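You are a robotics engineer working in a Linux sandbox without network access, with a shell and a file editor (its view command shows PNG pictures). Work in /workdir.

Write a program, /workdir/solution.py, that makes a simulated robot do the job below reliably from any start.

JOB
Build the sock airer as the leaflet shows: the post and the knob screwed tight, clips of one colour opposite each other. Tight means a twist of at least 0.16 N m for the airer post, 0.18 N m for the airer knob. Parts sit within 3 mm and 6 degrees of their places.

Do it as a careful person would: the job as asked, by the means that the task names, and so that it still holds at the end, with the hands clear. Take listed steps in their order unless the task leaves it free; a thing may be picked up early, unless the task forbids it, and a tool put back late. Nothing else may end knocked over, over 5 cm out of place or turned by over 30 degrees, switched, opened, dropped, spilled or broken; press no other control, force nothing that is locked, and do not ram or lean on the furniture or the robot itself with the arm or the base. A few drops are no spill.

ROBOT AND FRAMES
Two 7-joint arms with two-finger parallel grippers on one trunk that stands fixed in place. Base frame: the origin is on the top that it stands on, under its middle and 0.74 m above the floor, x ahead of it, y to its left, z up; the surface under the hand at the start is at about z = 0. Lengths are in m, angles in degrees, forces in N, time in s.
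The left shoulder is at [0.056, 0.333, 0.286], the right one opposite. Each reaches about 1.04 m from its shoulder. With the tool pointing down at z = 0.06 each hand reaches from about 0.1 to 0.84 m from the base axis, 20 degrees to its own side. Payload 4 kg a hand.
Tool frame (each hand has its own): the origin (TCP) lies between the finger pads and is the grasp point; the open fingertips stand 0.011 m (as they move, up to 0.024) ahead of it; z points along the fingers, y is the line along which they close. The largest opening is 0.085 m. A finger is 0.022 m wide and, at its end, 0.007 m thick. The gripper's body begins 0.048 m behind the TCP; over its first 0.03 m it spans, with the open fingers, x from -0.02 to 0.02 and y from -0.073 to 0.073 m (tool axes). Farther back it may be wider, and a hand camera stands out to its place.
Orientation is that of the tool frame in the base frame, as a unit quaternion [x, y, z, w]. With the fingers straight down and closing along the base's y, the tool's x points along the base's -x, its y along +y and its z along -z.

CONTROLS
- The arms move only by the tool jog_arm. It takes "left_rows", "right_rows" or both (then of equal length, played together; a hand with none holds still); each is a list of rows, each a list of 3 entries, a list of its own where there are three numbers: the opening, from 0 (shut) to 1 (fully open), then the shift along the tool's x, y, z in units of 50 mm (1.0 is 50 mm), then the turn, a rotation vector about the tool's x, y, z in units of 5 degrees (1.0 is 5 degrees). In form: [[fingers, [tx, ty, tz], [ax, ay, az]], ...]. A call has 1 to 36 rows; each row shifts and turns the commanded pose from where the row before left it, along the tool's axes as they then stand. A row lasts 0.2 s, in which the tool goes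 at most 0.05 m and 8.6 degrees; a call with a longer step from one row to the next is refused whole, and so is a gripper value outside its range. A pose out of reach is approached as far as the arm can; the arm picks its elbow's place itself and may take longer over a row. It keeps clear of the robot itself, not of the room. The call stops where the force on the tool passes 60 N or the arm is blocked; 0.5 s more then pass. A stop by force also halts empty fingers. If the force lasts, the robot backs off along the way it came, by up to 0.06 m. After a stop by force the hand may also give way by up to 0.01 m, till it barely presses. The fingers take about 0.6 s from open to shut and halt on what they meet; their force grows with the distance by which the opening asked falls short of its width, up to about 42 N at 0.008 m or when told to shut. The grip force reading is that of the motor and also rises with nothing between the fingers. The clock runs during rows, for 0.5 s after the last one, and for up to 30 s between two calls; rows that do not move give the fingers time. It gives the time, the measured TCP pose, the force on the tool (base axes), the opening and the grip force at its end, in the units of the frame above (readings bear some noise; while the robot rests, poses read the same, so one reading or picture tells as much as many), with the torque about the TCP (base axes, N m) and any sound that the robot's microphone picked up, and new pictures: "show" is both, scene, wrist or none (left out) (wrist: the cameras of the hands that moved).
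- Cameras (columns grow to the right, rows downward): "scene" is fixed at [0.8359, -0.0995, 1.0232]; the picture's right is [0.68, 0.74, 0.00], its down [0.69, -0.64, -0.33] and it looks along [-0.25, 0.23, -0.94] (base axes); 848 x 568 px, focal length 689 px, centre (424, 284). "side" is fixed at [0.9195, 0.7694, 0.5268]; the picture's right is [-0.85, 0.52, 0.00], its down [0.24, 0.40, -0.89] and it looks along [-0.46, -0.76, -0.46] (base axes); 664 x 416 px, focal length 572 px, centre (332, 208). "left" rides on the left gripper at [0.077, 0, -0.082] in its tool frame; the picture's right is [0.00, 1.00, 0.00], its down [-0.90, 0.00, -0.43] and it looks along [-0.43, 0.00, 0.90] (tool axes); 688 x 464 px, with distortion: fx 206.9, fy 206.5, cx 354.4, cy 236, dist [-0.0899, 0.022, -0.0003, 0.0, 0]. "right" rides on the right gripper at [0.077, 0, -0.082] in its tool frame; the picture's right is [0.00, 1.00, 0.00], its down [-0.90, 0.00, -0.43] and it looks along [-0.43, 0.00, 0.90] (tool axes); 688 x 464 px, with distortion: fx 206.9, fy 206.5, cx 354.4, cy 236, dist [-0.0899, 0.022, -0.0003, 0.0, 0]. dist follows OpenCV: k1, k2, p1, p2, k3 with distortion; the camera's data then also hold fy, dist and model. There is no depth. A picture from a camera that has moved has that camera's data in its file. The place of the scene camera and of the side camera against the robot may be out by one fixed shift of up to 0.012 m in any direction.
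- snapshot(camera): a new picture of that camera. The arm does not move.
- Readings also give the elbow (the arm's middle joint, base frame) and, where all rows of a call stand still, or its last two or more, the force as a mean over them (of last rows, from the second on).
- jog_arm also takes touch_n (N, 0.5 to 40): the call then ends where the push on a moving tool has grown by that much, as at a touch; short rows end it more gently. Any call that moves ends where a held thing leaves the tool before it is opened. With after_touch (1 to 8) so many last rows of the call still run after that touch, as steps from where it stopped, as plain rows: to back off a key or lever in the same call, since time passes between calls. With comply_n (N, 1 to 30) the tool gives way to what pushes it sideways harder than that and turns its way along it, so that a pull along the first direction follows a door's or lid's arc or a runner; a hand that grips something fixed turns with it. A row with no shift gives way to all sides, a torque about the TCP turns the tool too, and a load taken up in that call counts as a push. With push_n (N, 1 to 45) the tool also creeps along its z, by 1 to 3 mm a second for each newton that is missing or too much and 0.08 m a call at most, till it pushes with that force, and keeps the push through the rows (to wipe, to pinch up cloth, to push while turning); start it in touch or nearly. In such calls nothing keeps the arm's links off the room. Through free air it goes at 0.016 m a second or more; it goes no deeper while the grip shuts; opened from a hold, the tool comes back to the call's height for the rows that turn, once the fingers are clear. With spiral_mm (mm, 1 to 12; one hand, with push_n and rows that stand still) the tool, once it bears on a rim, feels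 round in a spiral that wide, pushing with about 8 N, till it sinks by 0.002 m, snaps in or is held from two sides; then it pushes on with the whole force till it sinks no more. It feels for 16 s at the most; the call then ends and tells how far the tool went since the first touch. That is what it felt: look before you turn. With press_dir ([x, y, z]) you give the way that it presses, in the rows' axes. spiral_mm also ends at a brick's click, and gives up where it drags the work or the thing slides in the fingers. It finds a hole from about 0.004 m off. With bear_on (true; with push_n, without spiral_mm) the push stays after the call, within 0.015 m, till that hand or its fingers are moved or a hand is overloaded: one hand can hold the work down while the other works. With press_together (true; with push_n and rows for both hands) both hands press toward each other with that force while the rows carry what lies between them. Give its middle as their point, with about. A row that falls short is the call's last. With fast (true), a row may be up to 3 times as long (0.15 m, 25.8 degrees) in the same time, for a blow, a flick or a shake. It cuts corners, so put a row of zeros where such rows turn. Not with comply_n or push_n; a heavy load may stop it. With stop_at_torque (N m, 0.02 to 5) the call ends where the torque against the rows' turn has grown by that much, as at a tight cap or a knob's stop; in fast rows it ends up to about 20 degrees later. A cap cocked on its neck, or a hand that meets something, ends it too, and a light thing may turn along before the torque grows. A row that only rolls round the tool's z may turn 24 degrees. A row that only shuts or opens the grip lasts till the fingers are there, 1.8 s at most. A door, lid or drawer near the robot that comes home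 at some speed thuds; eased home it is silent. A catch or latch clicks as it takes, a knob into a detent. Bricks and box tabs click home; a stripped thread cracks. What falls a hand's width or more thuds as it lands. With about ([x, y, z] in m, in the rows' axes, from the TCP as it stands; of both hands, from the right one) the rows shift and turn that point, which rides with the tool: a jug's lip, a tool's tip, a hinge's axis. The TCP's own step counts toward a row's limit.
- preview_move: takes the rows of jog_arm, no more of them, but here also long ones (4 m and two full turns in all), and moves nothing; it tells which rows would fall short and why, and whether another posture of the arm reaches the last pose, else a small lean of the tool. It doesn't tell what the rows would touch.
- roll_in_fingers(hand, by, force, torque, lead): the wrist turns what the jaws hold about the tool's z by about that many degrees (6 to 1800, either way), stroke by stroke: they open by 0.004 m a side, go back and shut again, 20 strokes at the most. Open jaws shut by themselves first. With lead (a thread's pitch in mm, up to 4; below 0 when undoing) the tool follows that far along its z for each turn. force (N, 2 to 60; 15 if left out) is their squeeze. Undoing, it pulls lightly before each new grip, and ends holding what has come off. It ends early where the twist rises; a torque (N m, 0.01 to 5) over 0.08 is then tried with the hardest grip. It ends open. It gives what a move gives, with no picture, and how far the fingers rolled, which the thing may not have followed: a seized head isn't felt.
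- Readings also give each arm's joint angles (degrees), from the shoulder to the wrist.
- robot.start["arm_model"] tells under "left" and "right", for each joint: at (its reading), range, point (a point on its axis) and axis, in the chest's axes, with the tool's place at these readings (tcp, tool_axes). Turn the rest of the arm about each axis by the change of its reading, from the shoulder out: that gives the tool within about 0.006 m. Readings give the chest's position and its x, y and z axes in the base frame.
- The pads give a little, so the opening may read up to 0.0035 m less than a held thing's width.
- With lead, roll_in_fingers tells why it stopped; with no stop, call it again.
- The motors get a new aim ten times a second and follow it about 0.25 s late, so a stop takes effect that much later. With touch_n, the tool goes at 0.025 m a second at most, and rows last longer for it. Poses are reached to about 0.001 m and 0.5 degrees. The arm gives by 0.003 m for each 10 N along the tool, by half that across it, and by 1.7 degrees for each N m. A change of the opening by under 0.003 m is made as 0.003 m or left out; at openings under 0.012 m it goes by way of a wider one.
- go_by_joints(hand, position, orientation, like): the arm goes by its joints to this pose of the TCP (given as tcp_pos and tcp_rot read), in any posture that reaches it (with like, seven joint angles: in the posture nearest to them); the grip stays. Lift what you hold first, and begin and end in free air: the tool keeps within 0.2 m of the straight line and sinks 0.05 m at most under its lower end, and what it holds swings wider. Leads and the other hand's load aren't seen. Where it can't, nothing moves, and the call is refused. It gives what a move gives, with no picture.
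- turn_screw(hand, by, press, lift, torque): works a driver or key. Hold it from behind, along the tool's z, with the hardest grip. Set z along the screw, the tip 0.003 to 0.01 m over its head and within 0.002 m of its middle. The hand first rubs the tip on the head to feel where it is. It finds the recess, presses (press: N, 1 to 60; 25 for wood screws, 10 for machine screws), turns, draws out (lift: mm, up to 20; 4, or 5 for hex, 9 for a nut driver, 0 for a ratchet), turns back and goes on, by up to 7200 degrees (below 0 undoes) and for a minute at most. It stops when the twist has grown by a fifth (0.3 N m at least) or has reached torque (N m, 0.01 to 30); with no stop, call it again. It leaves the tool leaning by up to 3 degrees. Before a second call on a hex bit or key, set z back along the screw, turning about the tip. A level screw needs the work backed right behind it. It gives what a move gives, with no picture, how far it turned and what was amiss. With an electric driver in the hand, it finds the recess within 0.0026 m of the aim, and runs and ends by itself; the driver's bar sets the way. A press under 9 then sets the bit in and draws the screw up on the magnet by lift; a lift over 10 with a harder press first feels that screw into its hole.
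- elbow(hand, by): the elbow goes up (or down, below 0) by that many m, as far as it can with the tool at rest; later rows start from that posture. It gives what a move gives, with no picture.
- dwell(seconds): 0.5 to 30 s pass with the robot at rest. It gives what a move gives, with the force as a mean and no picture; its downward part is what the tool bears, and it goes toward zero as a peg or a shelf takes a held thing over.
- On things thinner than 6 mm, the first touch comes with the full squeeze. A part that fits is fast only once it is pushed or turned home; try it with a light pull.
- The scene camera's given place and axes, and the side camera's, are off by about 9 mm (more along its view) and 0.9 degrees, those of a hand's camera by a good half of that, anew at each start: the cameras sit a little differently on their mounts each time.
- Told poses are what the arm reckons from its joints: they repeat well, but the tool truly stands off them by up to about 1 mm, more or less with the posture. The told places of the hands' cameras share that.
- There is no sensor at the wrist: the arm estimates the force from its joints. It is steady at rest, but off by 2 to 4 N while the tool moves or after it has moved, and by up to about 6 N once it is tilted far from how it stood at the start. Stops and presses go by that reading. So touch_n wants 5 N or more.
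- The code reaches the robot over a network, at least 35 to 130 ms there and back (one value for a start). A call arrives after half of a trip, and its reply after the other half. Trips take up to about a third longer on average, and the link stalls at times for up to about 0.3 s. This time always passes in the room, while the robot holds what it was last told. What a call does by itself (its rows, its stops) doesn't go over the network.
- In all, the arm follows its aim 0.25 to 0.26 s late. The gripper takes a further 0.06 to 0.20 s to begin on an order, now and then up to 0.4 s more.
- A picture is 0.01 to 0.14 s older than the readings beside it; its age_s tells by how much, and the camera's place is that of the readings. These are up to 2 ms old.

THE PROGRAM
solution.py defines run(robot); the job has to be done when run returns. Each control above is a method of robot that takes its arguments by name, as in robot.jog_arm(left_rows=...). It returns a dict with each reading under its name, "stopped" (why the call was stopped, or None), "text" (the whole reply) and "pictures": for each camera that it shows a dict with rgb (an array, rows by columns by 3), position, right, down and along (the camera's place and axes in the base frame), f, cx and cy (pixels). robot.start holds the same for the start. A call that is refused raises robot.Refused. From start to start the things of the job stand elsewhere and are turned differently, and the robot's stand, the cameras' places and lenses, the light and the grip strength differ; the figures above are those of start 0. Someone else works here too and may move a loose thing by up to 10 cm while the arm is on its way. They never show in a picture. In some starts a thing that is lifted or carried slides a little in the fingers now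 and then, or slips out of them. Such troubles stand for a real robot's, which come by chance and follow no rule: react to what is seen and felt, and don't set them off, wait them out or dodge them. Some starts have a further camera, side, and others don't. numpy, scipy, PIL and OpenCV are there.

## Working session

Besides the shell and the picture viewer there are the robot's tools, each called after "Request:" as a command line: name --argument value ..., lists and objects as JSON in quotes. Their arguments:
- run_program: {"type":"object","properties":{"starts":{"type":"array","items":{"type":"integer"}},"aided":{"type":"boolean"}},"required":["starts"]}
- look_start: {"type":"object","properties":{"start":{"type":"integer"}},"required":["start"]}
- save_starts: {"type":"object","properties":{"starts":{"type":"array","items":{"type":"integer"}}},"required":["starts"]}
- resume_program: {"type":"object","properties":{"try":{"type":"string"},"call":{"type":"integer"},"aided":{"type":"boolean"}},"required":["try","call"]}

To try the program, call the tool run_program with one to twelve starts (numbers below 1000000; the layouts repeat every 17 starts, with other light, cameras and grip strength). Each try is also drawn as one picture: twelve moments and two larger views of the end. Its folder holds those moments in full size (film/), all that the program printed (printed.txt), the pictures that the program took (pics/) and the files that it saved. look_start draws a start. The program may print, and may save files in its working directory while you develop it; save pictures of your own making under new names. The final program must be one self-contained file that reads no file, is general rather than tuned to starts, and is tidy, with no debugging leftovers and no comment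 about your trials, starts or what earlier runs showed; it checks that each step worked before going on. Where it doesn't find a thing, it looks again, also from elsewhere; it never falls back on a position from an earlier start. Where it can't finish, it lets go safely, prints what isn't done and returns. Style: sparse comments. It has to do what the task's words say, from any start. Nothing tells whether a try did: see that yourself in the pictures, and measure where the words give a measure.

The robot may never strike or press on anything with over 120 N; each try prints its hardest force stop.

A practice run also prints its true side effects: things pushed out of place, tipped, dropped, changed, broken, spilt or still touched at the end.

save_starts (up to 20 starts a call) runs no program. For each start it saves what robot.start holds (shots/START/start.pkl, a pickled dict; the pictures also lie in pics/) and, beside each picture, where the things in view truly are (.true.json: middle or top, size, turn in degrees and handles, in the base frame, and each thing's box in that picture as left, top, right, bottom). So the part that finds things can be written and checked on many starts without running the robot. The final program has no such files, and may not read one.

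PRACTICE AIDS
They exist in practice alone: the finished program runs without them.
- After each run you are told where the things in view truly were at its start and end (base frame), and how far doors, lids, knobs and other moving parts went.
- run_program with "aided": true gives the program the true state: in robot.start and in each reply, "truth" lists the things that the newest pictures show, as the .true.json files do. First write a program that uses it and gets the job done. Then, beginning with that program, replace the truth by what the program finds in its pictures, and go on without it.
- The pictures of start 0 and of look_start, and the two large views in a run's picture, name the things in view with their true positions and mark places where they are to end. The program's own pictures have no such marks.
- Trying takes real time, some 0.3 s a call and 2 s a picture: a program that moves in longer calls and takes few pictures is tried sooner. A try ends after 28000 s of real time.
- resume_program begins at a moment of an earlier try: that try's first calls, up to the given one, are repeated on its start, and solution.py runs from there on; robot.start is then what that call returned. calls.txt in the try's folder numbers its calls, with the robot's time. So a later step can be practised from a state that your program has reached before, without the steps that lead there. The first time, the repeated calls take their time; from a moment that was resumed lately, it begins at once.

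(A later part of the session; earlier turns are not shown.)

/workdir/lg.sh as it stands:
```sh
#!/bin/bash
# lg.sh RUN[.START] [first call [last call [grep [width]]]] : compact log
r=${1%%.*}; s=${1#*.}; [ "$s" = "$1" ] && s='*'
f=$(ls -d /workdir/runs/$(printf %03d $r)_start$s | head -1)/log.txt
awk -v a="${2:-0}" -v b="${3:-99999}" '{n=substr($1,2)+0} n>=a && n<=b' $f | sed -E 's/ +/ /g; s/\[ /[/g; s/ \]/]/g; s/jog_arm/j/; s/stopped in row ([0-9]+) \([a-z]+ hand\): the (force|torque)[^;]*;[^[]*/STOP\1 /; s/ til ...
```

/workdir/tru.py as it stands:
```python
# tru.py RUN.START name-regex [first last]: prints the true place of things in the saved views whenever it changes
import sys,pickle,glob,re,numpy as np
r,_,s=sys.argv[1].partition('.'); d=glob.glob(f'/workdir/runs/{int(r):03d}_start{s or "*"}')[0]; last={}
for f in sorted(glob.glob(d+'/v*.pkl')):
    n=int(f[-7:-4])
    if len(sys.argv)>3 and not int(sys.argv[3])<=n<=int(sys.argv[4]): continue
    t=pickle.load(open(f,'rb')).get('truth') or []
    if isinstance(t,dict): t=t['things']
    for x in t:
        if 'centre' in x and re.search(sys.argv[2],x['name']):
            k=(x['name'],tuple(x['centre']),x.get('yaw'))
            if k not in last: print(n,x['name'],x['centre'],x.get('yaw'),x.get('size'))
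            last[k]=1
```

Request:
run_program --starts '[22,26,24,37,45,31,34,28,35,36,38,41]' --aided true

```text
start 22: the program ran to its end; ended at 966 s after 557 calls; force stops 0; side effects: none; picture: runs/034_start22/film.png
truly, at the start (base frame, m): airer foot middle [0.516, 0.008, 0.021], turned 156.0 degrees; airer hub middle [0.478, -0.19, 0.014], turned -162.0 degrees; airer arm middle [0.608, 0.284, 0.07], turned 90.0 degrees; orange sock clip middle [0.608, 0.385, 0.047], turned 90.0 degrees; airer arm middle [0.552, 0.284, 0.07], turned 90.0 degrees; blue sock clip middle [0.496, 0.385, 0.047], turned 90.0 degrees; airer arm middle [0.496, 0.284, 0.07], turned 90.0 degrees; orange sock clip middle [0.552, 0.385, 0.047], turned 90.0 degrees; airer arm middle [0.44, 0.284, 0.07], turned 90.0 degrees; blue sock clip middle [0.44, 0.385, 0.047], turned 90.0 degrees; lock disc middle [0.601, -0.202, 0.009], turned 103.0 degrees; airer post middle [0.491, -0.322, 0.019], turned 18.0 degrees; airer knob middle [0.602, -0.272, 0.023], turned 94.0 degrees; airer arm tray middle [0.524, 0.325, 0.037], turned 90.0 degrees; airer post tray middle [0.538, -0.227, 0.009], turned 94.0 degrees; sock airer leaflet middle [0.201, 0.05, 0.133], turned 92.0 degrees
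truly, at the end (base frame, m): airer foot middle [0.516, 0.008, 0.021], turned 155.0 degrees; airer hub middle [0.517, 0.008, 0.128], turned -175.0 degrees; airer arm middle [0.581, 0.013, 0.134], turned 4.0 degrees; orange sock clip middle [0.608, 0.385, 0.047], turned 90.0 degrees; airer arm middle [0.521, -0.057, 0.134], turned -86.0 degrees; blue sock clip middle [0.496, 0.385, 0.047], turned 90.0 degrees; airer arm middle [0.452, 0.002, 0.134], turned -176.0 degrees; orange sock clip middle [0.552, 0.385, 0.047], turned 90.0 degrees; airer arm middle [0.511, 0.072, 0.134], turned 95.0 degrees; blue sock clip middle [0.62, 0.015, 0.121], turned 90.0 degrees; lock disc middle [0.516, 0.007, 0.153], turned 135.0 degrees; airer post middle [0.516, 0.008, 0.1], turned -61.0 degrees; airer knob middle [0.516, 0.008, 0.177], turned 82.0 degrees; airer arm tray middle [0.524, 0.325, 0.037], turned 90.0 degrees; airer post tray middle [0.538, -0.227, 0.009], turned 94.0 degrees; thread tape reel middle [0.138, -0.507, 0.023], turned 90.0 degrees
[357 t622 p70] NOTE TROUBLE a part is not where it was
[487 t896 p94] NOTE TROUBLE a orange clip is nowhere to be seen
[501 t910 p98] NOTE TROUBLE a orange clip is nowhere to be seen
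[515 t924 p102] NOTE TROUBLE a orange clip is nowhere to be seen
[529 t938 p106] NOTE TROUBLE a orange clip is nowhere to be seen
[543 t952 p110] NOTE TROUBLE a orange clip is nowhere to be seen
[557 t966 p114] NOTE TROUBLE a orange clip is nowhere to be seen
[557 t966 p114] FAIL Trouble('a orange clip is nowhere to be seen') ['File "/workdir/dev.py", line 73, in main', '29024749/e_job.py", line 476, in persist', '9024749/e_job.py", line 445, in set_clip', 'n/29024749/e_job.py", line 315, in mount', '9024749/e_job.py", line 445, in <lambda>', '024749/e_job.py", line 222, in take_clip', 'zen/29024749/e_job.py", line 51, in find']
[557 t966 p114] FAIL Trouble('a orange c

start 26: the program ran to its end; ended at 1113 s after 638 calls; force stops 0; side effects: none; picture: runs/034_start26/film.png
truly, at the start (base frame, m): airer foot middle [0.497, -0.007, 0.021], turned -103.0 degrees; airer hub middle [0.491, -0.275, 0.014], turned -162.0 degrees; airer arm middle [0.614, 0.187, 0.07], turned 87.0 degrees; orange sock clip middle [0.619, 0.288, 0.047], turned 87.0 degrees; airer arm middle [0.558, 0.19, 0.07], turned 87.0 degrees; blue sock clip middle [0.507, 0.294, 0.047], turned 87.0 degrees; airer arm middle [0.502, 0.193, 0.07], turned 87.0 degrees; orange sock clip middle [0.563, 0.291, 0.047], turned 87.0 degrees; airer arm middle [0.446, 0.196, 0.07], turned 87.0 degrees; blue sock clip middle [0.452, 0.297, 0.047], turned 87.0 degrees; lock disc middle [0.599, -0.288, 0.009], turned -104.0 degrees; airer post middle [0.501, -0.341, 0.019], turned -18.0 degrees; airer knob middle [0.584, -0.375, 0.023], turned 90.0 degrees; airer arm tray middle [0.532, 0.233, 0.037], turned 87.0 degrees; sock airer leaflet middle [0.266, -0.136, 0.133], turned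 90.0 degrees; airer post tray middle [0.524, -0.325, 0.009], turned 90.0 degrees
truly, at the end (base frame, m): airer foot middle [0.498, -0.006, 0.021], turned -110.0 degrees; airer hub middle [0.498, -0.007, 0.128], turned -177.0 degrees; airer arm middle [0.5, -0.071, 0.134], turned -89.0 degrees; orange sock clip middle [0.49, 0.097, 0.121], turned 87.0 degrees; airer arm middle [0.434, -0.009, 0.134], turned -177.0 degrees; blue sock clip middle [0.601, 0.0, 0.121], turned 85.0 degrees; airer arm middle [0.493, 0.058, 0.134], turned 95.0 degrees; orange sock clip middle [0.5, -0.11, 0.121], turned 71.0 degrees; airer arm middle [0.563, -0.002, 0.134], turned 4.0 degrees; blue sock clip middle [0.395, -0.011, 0.121], turned 71.0 degrees; lock disc middle [0.498, -0.006, 0.153], turned -130.0 degrees; airer post middle [0.498, -0.006, 0.1], turned -76.0 degrees; airer knob middle [0.498, -0.006, 0.177], turned 95.0 degrees; airer post tray middle [0.524, -0.325, 0.009], turned 90.0 degrees; blue pyjama top middle [0.496, 0.729, 0.035], its own corners (two of the hem, then the upper outer ends) [[0.472, 0.789, 0.001], [0.519, 0.738, 0.001], [0.485, 0.623, 0.001], [0.457, 0.704, 0.001]], the middle of its top edge [0.475, 0.713, 0.077], 17% lying open; airer arm tray middle [0.532, 0.233, 0.037], turned 87.0 degrees

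[638 t1113 p119]     jog_arm l 13  [450.

start 24: the program ran to its end; ended at 1060 s after 589 calls; force stops 0; side effects: none; picture: runs/034_start24/film.png
truly, at the start (base frame, m): airer foot middle [0.488, 0.015, 0.021], turned 64.0 degrees; airer hub middle [0.481, -0.253, 0.014], turned 66.0 degrees; airer arm middle [0.593, 0.223, 0.07], turned 80.0 degrees; orange sock clip middle [0.61, 0.323, 0.047], turned 80.0 degrees; airer arm middle [0.538, 0.232, 0.07], turned 80.0 degrees; blue sock clip middle [0.5, 0.342, 0.047], turned 80.0 degrees; airer arm middle [0.483, 0.242, 0.07], turned 80.0 degrees; orange sock clip middle [0.555, 0.332, 0.047], turned 80.0 degrees; airer arm middle [0.428, 0.251, 0.07], turned 80.0 degrees; blue sock clip middle [0.445, 0.351, 0.047], turned 80.0 degrees; lock disc middle [0.597, -0.243, 0.009], turned 96.0 degrees; airer post middle [0.449, -0.325, 0.076], turned 90.0 degrees; airer knob middle [0.577, -0.301, 0.019], turned 101.0 degrees; airer arm tray middle [0.518, 0.278, 0.037], turned 80.0 degrees; sock airer leaflet middle [0.205, -0.011, 0.133], turned 78.0 degrees; airer post tray middle [0.524, -0.275, 0.009], turned 90.0 degrees
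truly, at the end (base frame, m): airer foot middle [0.484, 0.014, 0.021], turned 54.0 degrees; airer hub middle [0.484, 0.014, 0.128], turned 96.0 degrees; airer arm middle [0.49, -0.05, 0.134], turned -85.0 degrees; orange sock clip middle [0.475, 0.117, 0.121], turned 83.0 degrees; airer arm middle [0.42, 0.01, 0.134], turned -177.0 degrees; blue sock clip middle [0.587, 0.025, 0.121], turned 79.0 degrees; airer arm middle [0.478, 0.079, 0.134], turned 95.0 degrees; orange sock clip middle [0.494, -0.088, 0.121], turned 65.0 degrees; airer arm middle [0.548, 0.021, 0.134], turned 6.0 degrees; blue sock clip middle [0.382, 0.008, 0.121], turned 64.0 degrees; lock disc middle [0.483, 0.015, 0.153], turned 72.0 degrees; airer post middle [0.484, 0.014, 0.1], turned 125.0 degrees; airer knob middle [0.484, 0.014, 0.177], turned -113.0 degrees; airer arm tray middle [0.518, 0.278, 0.037], turned 80.0 degrees; airer post tray middle [0.524, -0.275, 0.009], turned 90.0 degrees; blue pyjama top middle [0.496, 0.779, 0.035], its own corners (two of the hem, then the upper outer ends) [[0.472, 0.839, 0.001], [0.519, 0.788, 0.001], [0.485, 0.673, 0.001], [0.457, 0.754, 0.001]], the middle of its top edge [0.475, 0.763, 0.077], 17% lying open
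[198 t372 p41] NOTE TROUBLE a part is not where it was
[589 t1060 p114]     jog_arm l 12  [449.

start 37: the program ran to its end; ended at 1072 s after 595 calls; force stops 0; side effects: none; picture: runs/034_start37/film.png
truly, at the start (base frame, m): airer foot middle [0.469, -0.014, 0.021], turned -152.0 degrees; airer hub middle [0.467, -0.287, 0.014], turned 117.0 degrees; airer arm middle [0.608, 0.184, 0.07], turned 90.0 degrees; orange sock clip middle [0.608, 0.285, 0.047], turned 90.0 degrees; airer arm middle [0.552, 0.184, 0.07], turned 90.0 degrees; blue sock clip middle [0.496, 0.285, 0.047], turned 90.0 degrees; airer arm middle [0.496, 0.184, 0.07], turned 90.0 degrees; orange sock clip middle [0.552, 0.285, 0.047], turned 90.0 degrees; airer arm middle [0.44, 0.184, 0.07], turned 90.0 degrees; blue sock clip middle [0.44, 0.285, 0.047], turned 90.0 degrees; lock disc middle [0.597, -0.267, 0.009], turned 175.0 degrees; airer post middle [0.48, -0.404, 0.019], turned 156.0 degrees; airer knob middle [0.595, -0.35, 0.019], turned -124.0 degrees; airer arm tray middle [0.524, 0.225, 0.037], turned 90.0 degrees; sock airer leaflet middle [0.216, 0.008, 0.133], turned 83.0 degrees; airer post tray middle [0.526, -0.326, 0.009], turned 83.0 degrees
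truly, at the end (base frame, m): airer foot middle [0.472, -0.015, 0.021], turned -169.0 degrees; airer hub middle [0.472, -0.015, 0.128], turned 170.0 degrees; airer arm middle [0.408, -0.004, 0.134], turned 170.0 degrees; orange sock clip middle [0.453, -0.117, 0.121], turned 72.0 degrees; airer arm middle [0.46, -0.079, 0.134], turned -100.0 degrees; blue sock clip middle [0.573, -0.034, 0.121], turned 84.0 degrees; airer arm middle [0.484, 0.049, 0.134], turned 80.0 degrees; orange sock clip middle [0.49, 0.087, 0.121], turned 90.0 degrees; airer arm middle [0.535, -0.027, 0.134], turned -11.0 degrees; blue sock clip middle [0.37, 0.004, 0.121], turned 73.0 degrees; lock disc middle [0.472, -0.015, 0.153], turned -137.0 degrees; airer post middle [0.472, -0.015, 0.1], turned -86.0 degrees; airer knob middle [0.472, -0.015, 0.177], turned -118.0 degrees; airer post tray middle [0.526, -0.326, 0.009], turned 83.0 degrees; blue pyjama top middle [0.496, 0.729, 0.035], its own corners (two of the hem, then the upper outer ends) [[0.472, 0.789, 0.001], [0.519, 0.738, 0.001], [0.485, 0.623, 0.001], [0.457, 0.704, 0.001]], the middle of its top edge [0.475, 0.713, 0.077], 17% lying open; airer arm tray middle [0.524, 0.225, 0.037], turned 90.0 degrees

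[595 t1071 p114]     jog_arm l 2  [451.

start 45: the program ran to its end; ended at 1094 s after 615 calls; force stops 0; side effects: none; picture: runs/034_start45/film.png
truly, at the start (base frame, m): airer foot middle [0.507, -0.031, 0.021], turned -9.0 degrees; airer hub middle [0.493, -0.303, 0.014], turned -3.0 degrees; airer arm middle [0.608, 0.184, 0.07], turned 90.0 degrees; orange sock clip middle [0.608, 0.285, 0.047], turned 90.0 degrees; airer arm middle [0.552, 0.184, 0.07], turned 90.0 degrees; blue sock clip middle [0.496, 0.285, 0.047], turned 90.0 degrees; airer arm middle [0.496, 0.184, 0.07], turned 90.0 degrees; orange sock clip middle [0.552, 0.285, 0.047], turned 90.0 degrees; airer arm middle [0.44, 0.184, 0.07], turned 90.0 degrees; blue sock clip middle [0.44, 0.285, 0.047], turned 90.0 degrees; lock disc middle [0.592, -0.281, 0.009], turned 93.0 degrees; airer post middle [0.447, -0.367, 0.019], turned 64.0 degrees; airer knob middle [0.597, -0.381, 0.023], turned 93.0 degrees; airer arm tray middle [0.524, 0.225, 0.037], turned 90.0 degrees; sock airer leaflet middle [0.217, -0.048, 0.133], turned 86.0 degrees; airer post tray middle [0.535, -0.334, 0.009], turned 93.0 degrees
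truly, at the end (base frame, m): airer foot middle [0.511, -0.032, 0.021], turned -37.0 degrees; airer hub middle [0.512, -0.032, 0.128], turned -15.0 degrees; airer arm middle [0.45, -0.015, 0.134], turned 164.0 degrees; orange sock clip middle [0.484, -0.131, 0.121], turned 73.0 degrees; airer arm middle [0.495, -0.095, 0.134], turned -106.0 degrees; blue sock clip middle [0.413, -0.005, 0.121], turned 90.0 degrees; airer arm middle [0.529, 0.03, 0.134], turned 75.0 degrees; orange sock clip middle [0.539, 0.068, 0.121], turned 91.0 degrees; airer arm middle [0.574, -0.05, 0.134], turned -16.0 degrees; blue sock clip middle [0.611, -0.06, 0.121], turned 145.0 degrees; lock disc middle [0.511, -0.032, 0.153], turned 46.0 degrees; airer post middle [0.511, -0.032, 0.1], turned -87.0 degrees; airer knob middle [0.511, -0.032, 0.177], turned 89.0 degrees; airer post tray middle [0.535, -0.334, 0.009], turned 93.0 degrees; blue pyjama top middle [0.496, 0.729, 0.035], its own corners (two of the hem, then the upper outer ends) [[0.472, 0.789, 0.001], [0.519, 0.738, 0.001], [0.485, 0.623, 0.001], [0.457, 0.704, 0.001]], the middle of its top edge [0.475, 0.713, 0.077], 17% lying open; airer arm tray middle [0.524, 0.225, 0.037], turned 90.0 degrees

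[615 t1094 p116]     jog_arm l 13  [449.

start 31: the program ran to its end; ended at 1105 s after 601 calls; force stops 0; side effects: none; picture: runs/034_start31/film.png
truly, at the start (base frame, m): airer foot middle [0.474, -0.12, 0.021], turned 176.0 degrees; airer hub middle [0.464, -0.325, 0.014], turned 90.0 degrees; airer arm middle [0.62, 0.141, 0.07], turned 96.0 degrees; orange sock clip middle [0.609, 0.242, 0.047], turned 96.0 degrees; airer arm middle [0.565, 0.135, 0.07], turned 96.0 degrees; blue sock clip middle [0.498, 0.229, 0.047], turned 96.0 degrees; airer arm middle [0.509, 0.129, 0.07], turned 96.0 degrees; orange sock clip middle [0.553, 0.236, 0.047], turned 96.0 degrees; airer arm middle [0.453, 0.123, 0.07], turned 96.0 degrees; blue sock clip middle [0.442, 0.223, 0.047], turned 96.0 degrees; lock disc middle [0.559, -0.325, 0.009], turned -30.0 degrees; airer post middle [0.481, -0.43, 0.019], turned 11.0 degrees; airer knob middle [0.583, -0.439, 0.019], turned 82.0 degrees; airer arm tray middle [0.532, 0.173, 0.037], turned 96.0 degrees; sock airer leaflet middle [0.232, -0.061, 0.133], turned 100.0 degrees; airer post tray middle [0.524, -0.375, 0.009], turned 90.0 degrees
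truly, at the end (base frame, m): airer foot middle [0.474, -0.118, 0.021], turned 147.0 degrees; airer hub middle [0.474, -0.119, 0.128], turned 63.0 degrees; airer arm middle [0.417, -0.089, 0.134], turned 153.0 degrees; orange sock clip middle [0.521, -0.026, 0.121], turned 90.0 degrees; airer arm middle [0.445, -0.176, 0.134], turned -117.0 degrees; blue sock clip middle [0.382, -0.072, 0.121], turned 77.0 degrees; airer arm middle [0.504, -0.061, 0.134], turned 63.0 degrees; orange sock clip middle [0.426, -0.21, 0.121], turned 131.0 degrees; airer arm middle [0.532, -0.148, 0.134], turned -27.0 degrees; blue sock clip middle [0.566, -0.166, 0.121], turned 146.0 degrees; lock disc middle [0.475, -0.119, 0.153], turned -27.0 degrees; airer post middle [0.474, -0.118, 0.1], turned -91.0 degrees; airer knob middle [0.474, -0.118, 0.177], turned -103.0 degrees; airer post tray middle [0.524, -0.375, 0.009], turned 90.0 degrees; blue pyjama top middle [0.496, 0.679, 0.035], its own corners (two of the hem, then the upper outer ends) [[0.472, 0.739, 0.001], [0.519, 0.688, 0.001], [0.485, 0.573, 0.001], [0.457, 0.654, 0.001]], the middle of its top edge [0.474, 0.663, 0.077], 17% lying open; airer arm tray middle [0.532, 0.173, 0.037], turned 96.0 degrees

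[601 t1105 p115]     jog_arm l 16  [449.

start 34: the program ran to its end; ended at 1197 s after 719 calls; force stops 0; side effects: none; picture: runs/034_start34/film.png
truly, at the start (base frame, m): airer foot middle [0.487, 0.071, 0.021], turned 154.0 degrees; airer hub middle [0.474, -0.193, 0.014], turned -112.0 degrees; airer arm middle [0.599, 0.263, 0.07], turned 86.0 degrees; orange sock clip middle [0.607, 0.364, 0.047], turned 86.0 degrees; airer arm middle [0.543, 0.267, 0.07], turned 86.0 degrees; blue sock clip middle [0.495, 0.372, 0.047], turned 86.0 degrees; airer arm middle [0.488, 0.271, 0.07], turned 86.0 degrees; orange sock clip middle [0.551, 0.368, 0.047], turned 86.0 degrees; airer arm middle [0.432, 0.275, 0.07], turned 86.0 degrees; blue sock clip middle [0.439, 0.376, 0.047], turned 86.0 degrees; lock disc middle [0.584, -0.175, 0.009], turned 90.0 degrees; airer post middle [0.521, -0.313, 0.019], turned 11.0 degrees; airer knob middle [0.584, -0.275, 0.023], turned 90.0 degrees; sock airer leaflet middle [0.223, -0.043, 0.133], turned 94.0 degrees; airer arm tray middle [0.518, 0.31, 0.037], turned 86.0 degrees; airer post tray middle [0.524, -0.225, 0.009], turned 90.0 degrees
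truly, at the end (base frame, m): airer foot middle [0.488, 0.072, 0.021], turned 143.0 degrees; airer hub middle [0.488, 0.072, 0.128], turned -92.0 degrees; airer arm middle [0.552, 0.07, 0.134], turned -2.0 degrees; orange sock clip middle [0.482, -0.032, 0.121], turned 73.0 degrees; airer arm middle [0.484, 0.007, 0.134], turned -93.0 degrees; blue sock clip middle [0.591, 0.069, 0.121], turned 85.0 degrees; airer arm middle [0.423, 0.074, 0.134], turned 179.0 degrees; orange sock clip middle [0.491, 0.176, 0.121], turned 91.0 degrees; airer arm middle [0.49, 0.137, 0.134], turned 88.0 degrees; blue sock clip middle [0.384, 0.075, 0.121], turned 75.0 degrees; lock disc middle [0.488, 0.072, 0.153], turned 82.0 degrees; airer post middle [0.488, 0.072, 0.1], turned -73.0 degrees; airer knob middle [0.488, 0.072, 0.177], turned 112.0 degrees; airer arm tray middle [0.52, 0.31, 0.037], turned 86.0 degrees; airer post tray middle [0.524, -0.225, 0.009], turned 90.0 degrees; thread tape reel middle [0.138, -0.507, 0.023], turned 90.0 degrees
[175 t341 p36] NOTE TROUBLE an arm is nowhere to be seen
[189 t355 p40] NOTE TROUBLE an arm is nowhere to be seen
[203 t369 p44] NOTE TROUBLE an arm is nowhere to be seen
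[217 t382 p48] NOTE TROUBLE an arm is nowhere to be seen
[231 t396 p52] NOTE TROUBLE an arm is nowhere to be seen
[573 t986 p117] NOTE TROUBLE a orange clip is nowhere to be seen
[669 t1124 p137] NOTE TROUBLE a orange clip is nowhere to be seen
[719 t1197 p147]     jog_arm l 11  [451.

start 28: the program ran to its end; ended at 265 s after 212 calls; force stops 0; side effects: none; picture: runs/034_start28/film.png
truly, at the start (base frame, m): airer foot middle [0.507, -0.031, 0.021], turned -9.0 degrees; airer hub middle [0.493, -0.303, 0.014], turned -3.0 degrees; airer arm middle [0.608, 0.184, 0.07], turned 90.0 degrees; orange sock clip middle [0.608, 0.285, 0.047], turned 90.0 degrees; airer arm middle [0.552, 0.184, 0.07], turned 90.0 degrees; blue sock clip middle [0.496, 0.285, 0.047], turned 90.0 degrees; airer arm middle [0.496, 0.184, 0.07], turned 90.0 degrees; orange sock clip middle [0.552, 0.285, 0.047], turned 90.0 degrees; airer arm middle [0.44, 0.184, 0.07], turned 90.0 degrees; blue sock clip middle [0.44, 0.285, 0.047], turned 90.0 degrees; lock disc middle [0.592, -0.281, 0.009], turned 93.0 degrees; airer post middle [0.447, -0.367, 0.019], turned 64.0 degrees; airer knob middle [0.598, -0.38, 0.023], turned 93.0 degrees; sock airer leaflet middle [0.217, -0.048, 0.133], turned 86.0 degrees; airer arm tray middle [0.524, 0.225, 0.037], turned 90.0 degrees; airer post tray middle [0.535, -0.334, 0.009], turned 93.0 degrees
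truly, at the end (base frame, m): airer foot middle [0.507, -0.031, 0.021], turned -9.0 degrees; airer hub middle [0.493, -0.303, 0.014], turned -3.0 degrees; airer arm middle [0.608, 0.184, 0.07], turned 90.0 degrees; orange sock clip middle [0.608, 0.285, 0.047], turned 90.0 degrees; airer arm middle [0.552, 0.184, 0.07], turned 90.0 degrees; blue sock clip middle [0.496, 0.285, 0.047], turned 90.0 degrees; airer arm middle [0.496, 0.184, 0.07], turned 90.0 degrees; orange sock clip middle [0.552, 0.285, 0.047], turned 90.0 degrees; airer arm middle [0.44, 0.184, 0.07], turned 90.0 degrees; blue sock clip middle [0.44, 0.285, 0.047], turned 90.0 degrees; lock disc middle [0.592, -0.281, 0.009], turned 93.0 degrees; airer post middle [0.536, -0.113, 0.018], turned 56.0 degrees; airer knob middle [0.598, -0.38, 0.023], turned 93.0 degrees; airer post tray middle [0.535, -0.334, 0.009], turned 93.0 degrees; sock airer leaflet middle [0.217, -0.048, 0.133], turned 86.0 degrees; blue pyjama top middle [0.496, 0.729, 0.035], its own corners (two of the hem, then the upper outer ends) [[0.472, 0.789, 0.001], [0.519, 0.738, 0.001], [0.485, 0.623, 0.001], [0.457, 0.704, 0.001]], the middle of its top edge [0.474, 0.713, 0.077], 17% lying open
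[66 t94 p15] NOTE TROUBLE the airer is not where it was
[108 t158 p22] NOTE TROUBLE the part does not sit in its place
[133 t183 p29] NOTE TROUBLE the post is nowhere to be seen
[158 t209 p36] NOTE TROUBLE the post is nowhere to be seen
[187 t239 p44] NOTE TROUBLE a part is not where it was
[212 t265 p50] NOTE TROUBLE a part is not where it was
[212 t265 p50] FAIL Trouble('a part is not where it was') ['File "/workdir/dev.py", line 73, in main', '29024749/e_job.py", line 476, in persist', '9024749/e_job.py", line 364, in set_post', 'n/29024749/e_job.py", line 315, in mount', '024749/e_job.py", line 177, in take_post', '024749/e_job.py", line 233, in confirmed']
[212 t265 p50] FAIL Trouble('a part is n

start 35: the program ran to its end; ended at 1260 s after 669 calls; force stops 0; side effects: none; picture: runs/034_start35/film.png
truly, at the start (base frame, m): airer foot middle [0.462, -0.037, 0.021], turned -161.0 degrees; airer hub middle [0.467, -0.299, 0.014], turned 88.0 degrees; airer arm middle [0.605, 0.177, 0.07], turned 89.0 degrees; orange sock clip middle [0.607, 0.278, 0.047], turned 89.0 degrees; airer arm middle [0.549, 0.178, 0.07], turned 89.0 degrees; blue sock clip middle [0.495, 0.28, 0.047], turned 89.0 degrees; airer arm middle [0.493, 0.179, 0.07], turned 89.0 degrees; orange sock clip middle [0.551, 0.279, 0.047], turned 89.0 degrees; airer arm middle [0.437, 0.18, 0.07], turned 89.0 degrees; blue sock clip middle [0.439, 0.281, 0.047], turned 89.0 degrees; lock disc middle [0.555, -0.305, 0.009], turned 65.0 degrees; airer post middle [0.476, -0.433, 0.019], turned -20.0 degrees; airer knob middle [0.593, -0.373, 0.019], turned -122.0 degrees; airer arm tray middle [0.522, 0.219, 0.037], turned 89.0 degrees; sock airer leaflet middle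 [0.214, 0.023, 0.133], turned 95.0 degrees; airer post tray middle [0.525, -0.351, 0.009], turned 88.0 degrees
truly, at the end (base frame, m): airer foot middle [0.466, -0.036, 0.021], turned -172.0 degrees; airer hub middle [0.465, -0.036, 0.128], turned 78.0 degrees; airer arm middle [0.404, -0.018, 0.134], turned 163.0 degrees; orange sock clip middle [0.437, -0.135, 0.121], turned 67.0 degrees; airer arm middle [0.448, -0.098, 0.134], turned -107.0 degrees; blue sock clip middle [0.566, -0.059, 0.121], turned 81.0 degrees; airer arm middle [0.48, 0.027, 0.134], turned 77.0 degrees; orange sock clip middle [0.489, 0.065, 0.121], turned 87.0 degrees; airer arm middle [0.528, -0.05, 0.134], turned -13.0 degrees; blue sock clip middle [0.367, -0.007, 0.121], turned 71.0 degrees; lock disc middle [0.466, -0.035, 0.153], turned 31.0 degrees; airer post middle [0.466, -0.036, 0.1], turned -92.0 degrees; airer knob middle [0.466, -0.036, 0.177], turned -131.0 degrees; airer post tray middle [0.525, -0.351, 0.009], turned 88.0 degrees; blue pyjama top middle [0.496, 0.729, 0.035], its own corners (two of the hem, then the upper outer ends) [[0.472, 0.789, 0.001], [0.519, 0.738, 0.001], [0.485, 0.623, 0.001], [0.457, 0.704, 0.001]], the middle of its top edge [0.474, 0.713, 0.077], 17% lying open; airer arm tray middle [0.522, 0.219, 0.037], turned 89.0 degrees

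[669 t1260 p118]     jog_arm l 13  [450.

start 36: the program ran to its end; ended at 698 s after 438 calls; force stops 0; side effects: none; picture: runs/034_start36/film.png
truly, at the start (base frame, m): airer foot middle [0.461, -0.013, 0.021], turned -174.0 degrees; airer hub middle [0.414, -0.225, 0.014], turned 90.0 degrees; airer arm middle [0.562, 0.24, 0.07], turned 91.0 degrees; orange sock clip middle [0.561, 0.341, 0.047], turned 91.0 degrees; airer arm middle [0.506, 0.239, 0.07], turned 91.0 degrees; blue sock clip middle [0.449, 0.34, 0.047], turned 91.0 degrees; airer arm middle [0.45, 0.239, 0.07], turned 91.0 degrees; orange sock clip middle [0.505, 0.341, 0.047], turned 91.0 degrees; airer arm middle [0.394, 0.238, 0.07], turned 91.0 degrees; blue sock clip middle [0.393, 0.34, 0.047], turned 91.0 degrees; lock disc middle [0.534, -0.225, 0.009], turned 90.0 degrees; airer post middle [0.485, -0.284, 0.019], turned 110.0 degrees; airer knob middle [0.534, -0.325, 0.023], turned 90.0 degrees; airer arm tray middle [0.477, 0.281, 0.037], turned 91.0 degrees; sock airer leaflet middle [0.2, 0.005, 0.133], turned 82.0 degrees; airer post tray middle [0.474, -0.275, 0.009], turned 90.0 degrees
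truly, at the end (base frame, m): airer foot middle [0.461, -0.013, 0.021], turned -174.0 degrees; airer hub middle [0.462, -0.014, 0.128], turned 97.0 degrees; airer arm middle [0.469, -0.078, 0.132], turned -83.0 degrees; orange sock clip middle [0.56, 0.341, 0.047], turned 90.0 degrees; airer arm middle [0.398, -0.021, 0.132], turned -173.0 degrees; blue sock clip middle [0.448, 0.34, 0.047], turned 90.0 degrees; airer arm middle [0.454, 0.051, 0.132], turned 97.0 degrees; orange sock clip middle [0.504, 0.341, 0.047], turned 90.0 degrees; airer arm middle [0.526, -0.006, 0.132], turned 7.0 degrees; blue sock clip middle [0.392, 0.34, 0.047], turned 90.0 degrees; lock disc middle [0.452, -0.01, 0.17], turned 132.0 degrees; airer post middle [0.461, -0.013, 0.1], turned -70.0 degrees; airer knob middle [0.534, -0.325, 0.023], turned 90.0 degrees; airer post tray middle [0.474, -0.275, 0.009], turned 90.0 degrees; airer arm tray middle [0.477, 0.281, 0.037], turned 90.0 degrees; blue pyjama top middle [0.446, 0.779, 0.035], its own corners (two of the hem, then the upper outer ends) [[0.422, 0.839, 0.001], [0.469, 0.788, 0.001], [0.435, 0.673, 0.001], [0.407, 0.754, 0.001]], the middle of its top edge [0.424, 0.763, 0.077], 17% lying open
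[330 t580 p65] NOTE TROUBLE the part has left the right hand
[354 t606 p71] NOTE TROUBLE the lock disc is nowhere to be seen
[375 t628 p77] NOTE TROUBLE the lock disc is nowhere to be seen
[396 t651 p83] NOTE TROUBLE the lock disc is nowhere to be seen
[417 t675 p89] NOTE TROUBLE the lock disc is nowhere to be seen
[438 t698 p95] NOTE TROUBLE the lock disc is nowhere to be seen
[438 t698 p95] FAIL Trouble('the lock disc is nowhere to be seen') ['File "/workdir/dev.py", line 73, in main', '29024749/e_job.py", line 476, in persist', '9024749/e_job.py", line 387, in set_disc', 'n/29024749/e_job.py", line 315, in mount', '024749/e_job.py", line 200, in take_disc', 'zen/29024749/e_job.py", line 51, in find']
[438 t698 p95] FAIL Trouble('the lock di

start 38: the program ran to its end; ended at 1056 s after 582 calls; force stops 0; side effects: none; picture: runs/034_start38/film.png
truly, at the start (base frame, m): airer foot middle [0.528, 0.013, 0.021], turned 95.0 degrees; airer hub middle [0.489, -0.175, 0.014], turned -7.0 degrees; airer arm middle [0.613, 0.271, 0.07], turned 92.0 degrees; orange sock clip middle [0.609, 0.373, 0.047], turned 92.0 degrees; airer arm middle [0.557, 0.269, 0.07], turned 92.0 degrees; blue sock clip middle [0.498, 0.369, 0.047], turned 92.0 degrees; airer arm middle [0.501, 0.267, 0.07], turned 92.0 degrees; orange sock clip middle [0.554, 0.371, 0.047], turned 92.0 degrees; airer arm middle [0.445, 0.265, 0.07], turned 92.0 degrees; blue sock clip middle [0.442, 0.367, 0.047], turned 92.0 degrees; lock disc middle [0.596, -0.185, 0.009], turned 94.0 degrees; airer post middle [0.541, -0.32, 0.019], turned 7.0 degrees; airer knob middle [0.602, -0.285, 0.023], turned 94.0 degrees; airer arm tray middle [0.528, 0.31, 0.037], turned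 92.0 degrees; sock airer leaflet middle [0.219, -0.047, 0.133], turned 99.0 degrees; airer post tray middle [0.539, -0.238, 0.009], turned 94.0 degrees
truly, at the end (base frame, m): airer foot middle [0.527, 0.009, 0.021], turned 74.0 degrees; airer hub middle [0.527, 0.009, 0.128], turned -9.0 degrees; airer arm middle [0.517, -0.055, 0.134], turned -99.0 degrees; orange sock clip middle [0.542, 0.111, 0.121], turned 37.0 degrees; airer arm middle [0.463, 0.018, 0.134], turned 171.0 degrees; blue sock clip middle [0.629, -0.008, 0.121], turned 161.0 degrees; airer arm middle [0.536, 0.073, 0.134], turned 81.0 degrees; orange sock clip middle [0.511, -0.093, 0.121], turned 18.0 degrees; airer arm middle [0.591, -0.002, 0.134], turned -9.0 degrees; blue sock clip middle [0.424, 0.024, 0.121], turned 34.0 degrees; lock disc middle [0.527, 0.008, 0.153], turned 107.0 degrees; airer post middle [0.527, 0.009, 0.1], turned -80.0 degrees; airer knob middle [0.527, 0.009, 0.177], turned 76.0 degrees; airer arm tray middle [0.528, 0.31, 0.037], turned 92.0 degrees; airer post tray middle [0.54, -0.241, 0.009], turned 94.0 degrees; thread tape reel middle [0.138, -0.507, 0.023], turned 90.0 degrees

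[582 t1056 p110]     jog_arm l 15  [450.

start 41: the program ran to its end; ended at 1082 s after 580 calls; force stops 0; side effects: none; picture: runs/034_start41/film.png
truly, at the start (base frame, m): airer foot middle [0.488, 0.015, 0.021], turned 64.0 degrees; airer hub middle [0.481, -0.253, 0.014], turned 66.0 degrees; airer arm middle [0.593, 0.223, 0.07], turned 80.0 degrees; orange sock clip middle [0.61, 0.323, 0.047], turned 80.0 degrees; airer arm middle [0.538, 0.233, 0.07], turned 80.0 degrees; blue sock clip middle [0.5, 0.342, 0.047], turned 80.0 degrees; airer arm middle [0.483, 0.242, 0.07], turned 80.0 degrees; orange sock clip middle [0.555, 0.332, 0.047], turned 80.0 degrees; airer arm middle [0.428, 0.251, 0.07], turned 80.0 degrees; blue sock clip middle [0.445, 0.351, 0.047], turned 80.0 degrees; lock disc middle [0.597, -0.243, 0.009], turned 96.0 degrees; airer post middle [0.449, -0.325, 0.076], turned 90.0 degrees; airer knob middle [0.577, -0.301, 0.019], turned 101.0 degrees; sock airer leaflet middle [0.205, -0.011, 0.133], turned 78.0 degrees; airer arm tray middle [0.518, 0.278, 0.037], turned 80.0 degrees; airer post tray middle [0.524, -0.275, 0.009], turned 90.0 degrees
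truly, at the end (base frame, m): airer foot middle [0.49, 0.013, 0.021], turned 41.0 degrees; airer hub middle [0.49, 0.013, 0.128], turned 80.0 degrees; airer arm middle [0.479, -0.051, 0.134], turned -100.0 degrees; orange sock clip middle [0.507, 0.115, 0.121], turned 83.0 degrees; airer arm middle [0.426, 0.024, 0.134], turned 170.0 degrees; blue sock clip middle [0.592, -0.004, 0.121], turned 77.0 degrees; airer arm middle [0.501, 0.077, 0.134], turned 80.0 degrees; orange sock clip middle [0.473, -0.089, 0.121], turned 64.0 degrees; airer arm middle [0.554, 0.003, 0.134], turned -10.0 degrees; blue sock clip middle [0.388, 0.031, 0.121], turned 67.0 degrees; lock disc middle [0.49, 0.014, 0.153], turned 51.0 degrees; airer post middle [0.49, 0.013, 0.1], turned 107.0 degrees; airer knob middle [0.49, 0.013, 0.177], turned -119.0 degrees; airer arm tray middle [0.518, 0.278, 0.037], turned 80.0 degrees; airer post tray middle [0.524, -0.275, 0.009], turned 90.0 degrees; blue pyjama top middle [0.496, 0.779, 0.035], its own corners (two of the hem, then the upper outer ends) [[0.472, 0.839, 0.001], [0.519, 0.788, 0.001], [0.485, 0.673, 0.001], [0.457, 0.754, 0.001]], the middle of its top edge [0.474, 0.763, 0.077], 17% lying open

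[580 t1082 p112]     jog_arm l 12  [451.
```

```bash
cd /workdir; ./lg.sh 34.28 48 110 'NOTE|fit| j |go_by' 175 | grep -v 'fit POST' | head -70; python3 tru.py 34.28 'foot|airer post$' 1 23
```

```text
[48 t63 p11] j r 5 [436.8 -363.7 56.7] F [-0.6, -1.3, -0.2] Tz -0.14 w 29.60 q [27 34 42 134 -82 21 -106] 
[49 t65 p11] j r 5 [436.7 -363.9 201.] F [-0.8, -0.4, 0.7] Tz -0.22 w 29.60 q [61 22 85 124 -36 44 -146] 
[50 t73 p11] j r 36 [577.5 -184.3 200.7] F [-0.5, -2.0, 2.2] Tz -0.12 w 29.60 q [18 26 26 127 69 -46 -40] 
[51 t76 p11] j r 12 [620.3 -129.1 200.] F [2.0, -1.6, 1.8] Tz -0.10 w 29.60 q [-3 68 12 51 109 -109 -51] 
[53 t78 p11] j r 2 [620.4 -128.5 189.9] F [3.7, -0.9, 0.6] Tz 0.19 w 29.60 q [-2 69 12 51 110 -108 -50] 
[55 t79 p12] fit FOOT [12] 0.83 [512.43 -30.72 -0.32] hd 0.00 d [8.98 -2.37 -0.32 0. 0. 0.]
[56 t81 p12] j r 5 [488.9 -181.9 190.7] F [3.7, -2.4, 0.2] Tz 0.06 w 29.60 q [-8 56 9 85 123 -102 -29] 
[58 t82 p13] fit FOOT [13] 0.65 [513.06 -35.18 -0.19] hd 0.00 d [0.63 -4.46 -0.19 0. 0. 0.]
[58 t82 p13] fit FOOT [13] 0.67 [513.04 -35.3 -0.09] hd 0.00 d [0.61 -4.59 -0.09 0. 0. 0.]
[58 t82 p13] fit FOOT [13] 0.67 [513.04 -35.3 -0.09] hd 0.00 d [0.61 -4.59 -0.09 0. 0. 0.]
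[58 t82 p13] fit FOOT [13] 0.66 [513.05 -35.29 -0.08] hd 0.00 d [0.62 -1.72 -0.08 0. 0. 0.]
[59 t85 p13] j r 7 [519.7 -49.6 196.2] F [2.6, -1.9, 2.2] Tz -0.03 w 29.60 q [3 56 5 81 114 -93 -40] 
[60 t87 p13] j r 5 [519.1 -49.4 149.5] F [1.4, -1.3, 1.6] Tz -0.06 w 29.10 q [3 61 5 81 113 -91 -35] 
[61 t90 p13] j r 11 {'touch_n': 6} [518.8 -49.3 136.8] F [2.4, -1.4, 1.5] Tz 0.07 w 29.10 q [3 62 5 81 113 -90 -34] 
[63 t91 p14] fit FOOT [12, 13, 14] 0.55 [513.06 -33.68 -0.86] hd 0.00 d [0.01 1.5 -0.86 0. 0. 0.]
[63 t91 p14] NOTE off [-1.58 1.41 -0.2 0.1 0.11 0.03]
[64 t93 p14] j r 2 {'touch_n': 6} [519.5 -47.2 136.7] F [3.3, -1.9, 1.5] Tz 0.11 w 29.10 q [3 62 5 81 113 -90 -34] 
[66 t94 p15] fit FOOT [12, 13, 15] 0.50 [513.01 -34.48 -0.01] hd 0.00 d [-0.05 -0.8 -0.01 0. 0. 0.]
[66 t94 p15] NOTE TROUBLE the airer is not where it was
[69 t98 p15] j r 4 [519.4 -47.5 162.2] F [2.0, -2.2, -0.9] Tz -0.11 w 29.10 q [3 60 5 81 113 -91 -36] 
[70 t100 p15] j r 3 [519.6 -48.5 235.1] F [1.9, -1.7, 1.1] Tz -0.10 w 29.10 q [3 52 5 81 114 -94 -43] 
[71 t101 p15] j r 5 [631.6 -135.6 234.3] F [3.0, -0.5, 1.0] Tz 0.23 w 29.10 q [-5 68 6 45 113 -109 -59] 
[73 t103 p15] j r 2 [630.8 -134.9 196.6] F [1.3, -1.0, 1.5] Tz -0.14 w 29.10 q [-5 70 6 46 114 -108 -56] 
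[75 t104 p16] fit FOOT [16] 0.82 [512.5 -30.57 -0.16] hd 0.00 d [-0.56 3.1 -0.16 0. 0. 0.]
[76 t106 p16] j r 2 [631. -135. 199.1] F [1.2, -1.7, 0.5] Tz -0.19 w 29.10 q [-5 70 6 46 114 -108 -56] 
[77 t107 p16] j r 5 [489.7 -183.8 198.7] F [1.4, -2.7, 1.6] Tz -0.25 w 29.10 q [-10 53 6 86 126 -98 -33] 
[79 t108 p17] fit FOOT [17] 0.75 [513.61 -34.45 -0.24] hd 0.00 d [1.11 -3.88 -0.24 0. 0. 0.]
[79 t108 p17] fit FOOT [17] 0.75 [513.6 -34.51 -0.19] hd 0.00 d [1.1 -3.94 -0.19 0. 0. 0.]
[79 t108 p17] fit FOOT [17] 0.75 [513.6 -34.51 -0.19] hd 0.00 d [1.1 -3.94 -0.19 0. 0. 0.]
[79 t108 p17] fit FOOT [17] 0.75 [513.6 -34.52 -0.19] hd 0.00 d [-1.13 -1.15 -0.19 0. 0. 0.]
[80 t111 p17] j r 7 [520.3 -50.5 198.8] F [1.9, -2.3, 1.4] Tz -0.16 w 29.10 q [0 57 1 80 116 -92 -40] 
[81 t113 p17] j r 5 [519.9 -50.5 150.8] F [1.3, -1.7, 1.5] Tz -0.03 w 29.10 q [1 62 1 80 116 -90 -36] 
[82 t116 p17] j r 11 {'touch_n': 6} [519.5 -50.9 138.4] F [1.8, -3.2, 1.6] Tz -0.04 w 29.10 q [1 63 1 80 116 -89 -35] 
[84 t117 p18] fit FOOT [16, 17, 18] 0.58 [513.64 -33.7 -0.55] hd 0.00 d [0.03 0.75 -0.55 0. 0. 0.]
[84 t117 p18] NOTE off [-0.75 2.04 -0.12 0.31 0.02 0.23]
[85 t118 p18] j r 2 {'touch_n': 6} [521. -50.1 139.3] F [0.6, -2.1, 1.8] Tz -0.26 w 29.10 q [0 63 1 80 115 -89 -35] 
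[87 t120 p19] fit FOOT [16, 17, 19] 0.60 [513.52 -34.02 -0.26] hd 0.00 d [-0.12 -0.32 -0.26 0. 0. 0.]
[87 t120 p19] NOTE off [-0.52 0.31 0.52 0.38 0.05 -0.27]
[88 t123 p19] j r 11 {'touch_n': 6} [521. -49.9 136.3] F [2.8, -1.9, 1.4] Tz 0.03 w 29.10 q [0 63 1 80 115 -89 -35] 
[89 t127 p19] j r 18 {'touch_n': 6} [521. -49.4 129.8] F [0.7, -1.9, 2.5] Tz -0.32 w 29.10 q [0 64 1 80 115 -89 -34] 
[90 t129 p19] j r 9 {'touch_n': 6} [520.9 -50. 127.3] F [1.4, -1.6, 4.2] Tz -0.07 w 29.10 q [0 64 1 80 115 -89 -34] STOP6 
[92 t130 p20] NOTE depth 2.75 [0.2 -0.36] 0.38
[93 t132 p20] j r 2 [521.4 -51. 128.2] F [1.1, -3.4, 4.6] Tz -0.32 w 43.20 q [0 64 1 80 115 -89 -34] 
[94 t133 p20] j r 4 [520.7 -49.9 152.3] F [3.0, -1.0, 1.9] Tz 0.04 w 43.20 q [0 62 1 80 115 -90 -36] 
[95 t135 p20] j r 4 [520.9 -50.4 233.7] F [2.0, -0.9, 2.9] Tz -0.04 w 43.20 q [0 53 1 81 115 -93 -43] right joints allow a turn about the tool's z of: [130.0, -250.0] | heard:
[96 t137 p20] j r 11 [534.4 -107.4 262.9] F [-1.2, -1.0, 2.0] Tz -0.10 w 43.20 q [40 32 27 73 166 -78 -89] 
[97 t138 p20] j r 2 [534. -106.5 275.3] F [0.4, -1.5, 1.3] Tz -0.25 w 43.20 q [42 32 31 71 164 -80 -88] 
[98 t141 p20] go_by_joints r 0 [718.8 -0.1 416.4] F [0.6, -0.9, 1.6] Tz -0.09 w 43.20 q [32 28 24 74 122 -41 -66] 
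[99 t144 p20] go_by_joints r 0 [829.9 -204.8 549.1] F [-1.6, -0.1, 3.5] Tz 0.09 w 43.20 q [23 24 18 78 79 -1 -42] 
[100 t147 p20] go_by_joints r 0 [719.2 -414.4 437.3] F [-1.1, 0.4, 1.4] Tz -0.07 w 43.20 q [10 19 7 82 42 40 -22] 
[101 t150 p20] go_by_joints r 0 [478.2 -328.4 328.3] F [0.8, -1.9, 1.6] Tz -0.15 w 43.20 q [0 15 0 85 0 80 0] 
[102 t153 p20] j r 14 [536.6 -108.3 276.] F [-0.8, -1.3, 2.0] Tz -0.28 w 43.20 q [12 33 -24 70 13 80 70] 
[103 t154 p20] j r 2 [536.5 -108.9 264.4] F [-1.3, 0.7, 2.1] Tz -0.28 w 43.20 q [11 34 -24 71 13 78 70] 
[105 t156 p21] fit FOOT [21] 0.94 [507.25 -30.33 -0.36] hd 0.00 d [-6.27 3.7 -0.36 0. 0. 0.]
[105 t156 p21] NOTE sits 0.40 0.48 0.49
[106 t157 p21] j r 3 [594.7 -86.4 263.9] F [-0.1, -2.1, 2.2] Tz -0.28 w 43.20 q [15 43 -23 54 15 86 72] 
[108 t158 p22] fit FOOT [22] 0.94 [506.93 -29.63 -0.27] hd 0.00 d [-0.32 0.7 -0.27 0. 0. 0.]
[108 t158 p22] NOTE sits 0.16 0.32 0.15
[108 t158 p22] NOTE TROUBLE the part does not sit in its place
1 airer foot [0.507, -0.031, 0.021] -9.0 [0.128, 0.128, 0.042]
1 airer post [0.447, -0.367, 0.019] 64.0 [0.03, 0.03, 0.144]
12 airer post [0.613, -0.116, 0.175] -57.0 [0.03, 0.03, 0.144]
13 airer post [0.481, -0.17, 0.177] -57.0 [0.03, 0.03, 0.144]
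14 airer post [0.51, -0.037, 0.123] -57.0 [0.03, 0.03, 0.144]
15 airer post [0.511, -0.035, 0.123] -57.0 [0.03, 0.03, 0.144]
16 airer post [0.623, -0.123, 0.182] -57.0 [0.03, 0.03, 0.144]
17 airer post [0.482, -0.172, 0.184] -57.0 [0.03, 0.03, 0.144]
18 airer post [0.511, -0.039, 0.125] -57.0 [0.03, 0.03, 0.144]
19 airer post [0.512, -0.038, 0.125] -57.0 [0.03, 0.03, 0.144]
20 airer post [0.512, -0.038, 0.114] -57.0 [0.03, 0.03, 0.144]
21 airer post [0.536, -0.113, 0.018] 56.0 [0.03, 0.03, 0.144]
```

```bash
cd /workdir && ./lg.sh 34.36 322 335 '.' 200; ./lg.sh 34.35 0 9999 'skews|twist|STEP 1[2-5]' 150; ./lg.sh 34.22 470 490 'fit|NOTE' 150; ./lg.sh 34.34 160 178 'fit|NOTE' 150
```

```text
[322 t567 p64] fit DISC [64] 0.94 [533.55 -224.24 3.75] hd 0.00 d [0.03 -0.07 0.16 0. 0. 0.]
[323 t570 p64] j r 10 {'touch_n': 7} [534.1 -225.4 24.9] F [-0.2, 0.7, 0.0] Tz 0.16 w 64.00 q [16 45 6 98 -7 38 6] 
[324 t572 p64] j r 2 [534.2 -225.4 25.2] F [-0.2, 0.4, 0.0] Tz 0.15 w 52.50 q [16 45 6 98 -7 38 6] 
[325 t573 p64] j r 5 [534.5 -224.8 50.8] F [0.2, 1.5, -1.0] Tz -0.19 w 52.50 q [16 42 6 97 -6 41 6] 
[326 t575 p64] j r 6 [534.1 -225.4 217.6] F [-0.3, 0.1, -0.6] Tz -0.06 w 52.50 q [17 28 7 86 -4 66 4] 
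[327 t577 p64] j r 7 [414.5 -75.3 217.] F [1.4, 0.5, -0.1] Tz 0.01 w 52.50 q [31 22 -6 96 2 62 14] 
[329 t578 p65] fit DISC [65] 0.89 [414.23 -74.82 195.78] tilt 0.44 hd 38.68 d [0.21 -0.64 0.33 0.06 -0.21 -0.]
[329 t578 p65] fit HUB [65] 0.84 [461.11 -12.75 117.7] hd 6.85 d [-0.57 1.19 -0.3 0. 0. 0.]
[330 t580 p65] j r 5 [461.6 -12.8 215.9] F [-0.6, 0.1, -0.7] Tz -0.05 w 16.50 q [36 32 -4 80 2 69 12] stopped in row 5 (right hand): the held thing left the tool; the commanded pose is now the measure
[330 t580 p65] NOTE TROUBLE the part has left the right hand
[333 t584 p65] j r 2 [461.6 -12.9 215.8] F [-0.4, 0.1, -0.4] Tz -0.03 w 12.00 q [36 32 -4 80 2 69 12] 
[334 t585 p65] j r 4 [461.4 -13.2 240.7] F [-0.6, 0.8, 0.2] Tz -0.07 w 12.00 q [36 31 -4 77 2 72 12] 
[335 t586 p65] j r 2 [461.5 -13.2 240.7] F [-0.6, 0.9, 0.1] Tz -0.06 w 12.00 q [36 31 -4 77 2 72 12] 
[86 t216 p17] roll_in_fingers r 0 {'by': 1440, 'force': 20, 'torque': 0.12, 'lead': 1.5} [462. -37. 126.3] F [-0.2, -0.1, -0.2] Tz 0.05 w 44.80 q [47 
[99 t246 p18] NOTE twist 45.21 0.46 0.22 False
[103 t252 p18] NOTE twist 0.70 0.09 0.20 True
[408 t745 p79] STEP 12 screwing the knob down
[419 t848 p80] roll_in_fingers r 0 {'by': 1440, 'force': 20, 'torque': 0.12, 'lead': 1.5} [462.1 -36.5 183.4] F [-1.3, 1.2, 1.0] Tz -0.14 w 44.80 q [4
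[421 t851 p80] STEP 13 lining up the arms
[425 t854 p81] NOTE skews [0.82 0.09 -5.8 -1.81] [462.91 -36.69] 5.27
[444 t883 p82] NOTE skews [0.67 0.2 -3.82 -2.7] [463. -36.62] 8.47
[463 t913 p83] NOTE skews [0.65 0.12 -2.9 -2.44] [462.76 -36.57] 10.66
[482 t943 p84] NOTE skews [0.66 0.16 -1.38 -1.15] [462.94 -36.67] 11.68
[482 t943 p84] STEP 14 tightening the knob
[492 t964 p85] NOTE twist 45.01 0.12 -0.07 False
[496 t977 p85] NOTE twist 36.68 0.21 0.05 True
[500 t981 p86] STEP 15 finding the eyes
[506 t991 p87] NOTE skews [-1.49 -1.66 -5.26 -5.08] [465.68 -35.64] -11.58
[474 t883 p90] fit CROSS [90] 0.78 [516.79 7.34 -0.22] hd 4.58 d [0.16 0.27 -0.22 0. 0. -0.03]
[474 t883 p90] fit CLIP [90] 0.94 [619.54 15.3 80.47] tilt 0.27 hd 4.39 d [0.11 -0.34 -1.45 0.12 0.24 0.]
[474 t883 p90] NOTE sits -1.45 0.27 1.00
[487 t896 p94] NOTE TROUBLE a orange clip is nowhere to be seen
[162 t327 p32] fit HUB [32] 0.91 [487.72 66.87 126.81] hd 13.31 d [0.79 -5.56 8.81 0. 0. 0.61]
[162 t327 p32] fit HUB [28, 29, 30, 31, 32] 0.88 [485.98 71.28 118.02] hd 13.04 d [-0.28 -0.2 0.02 0. 0. 0.34] mount [3.57 -0.41 10.04 0.15 -0.02 0.27
[175 t341 p36] NOTE TROUBLE an arm is nowhere to be seen
```

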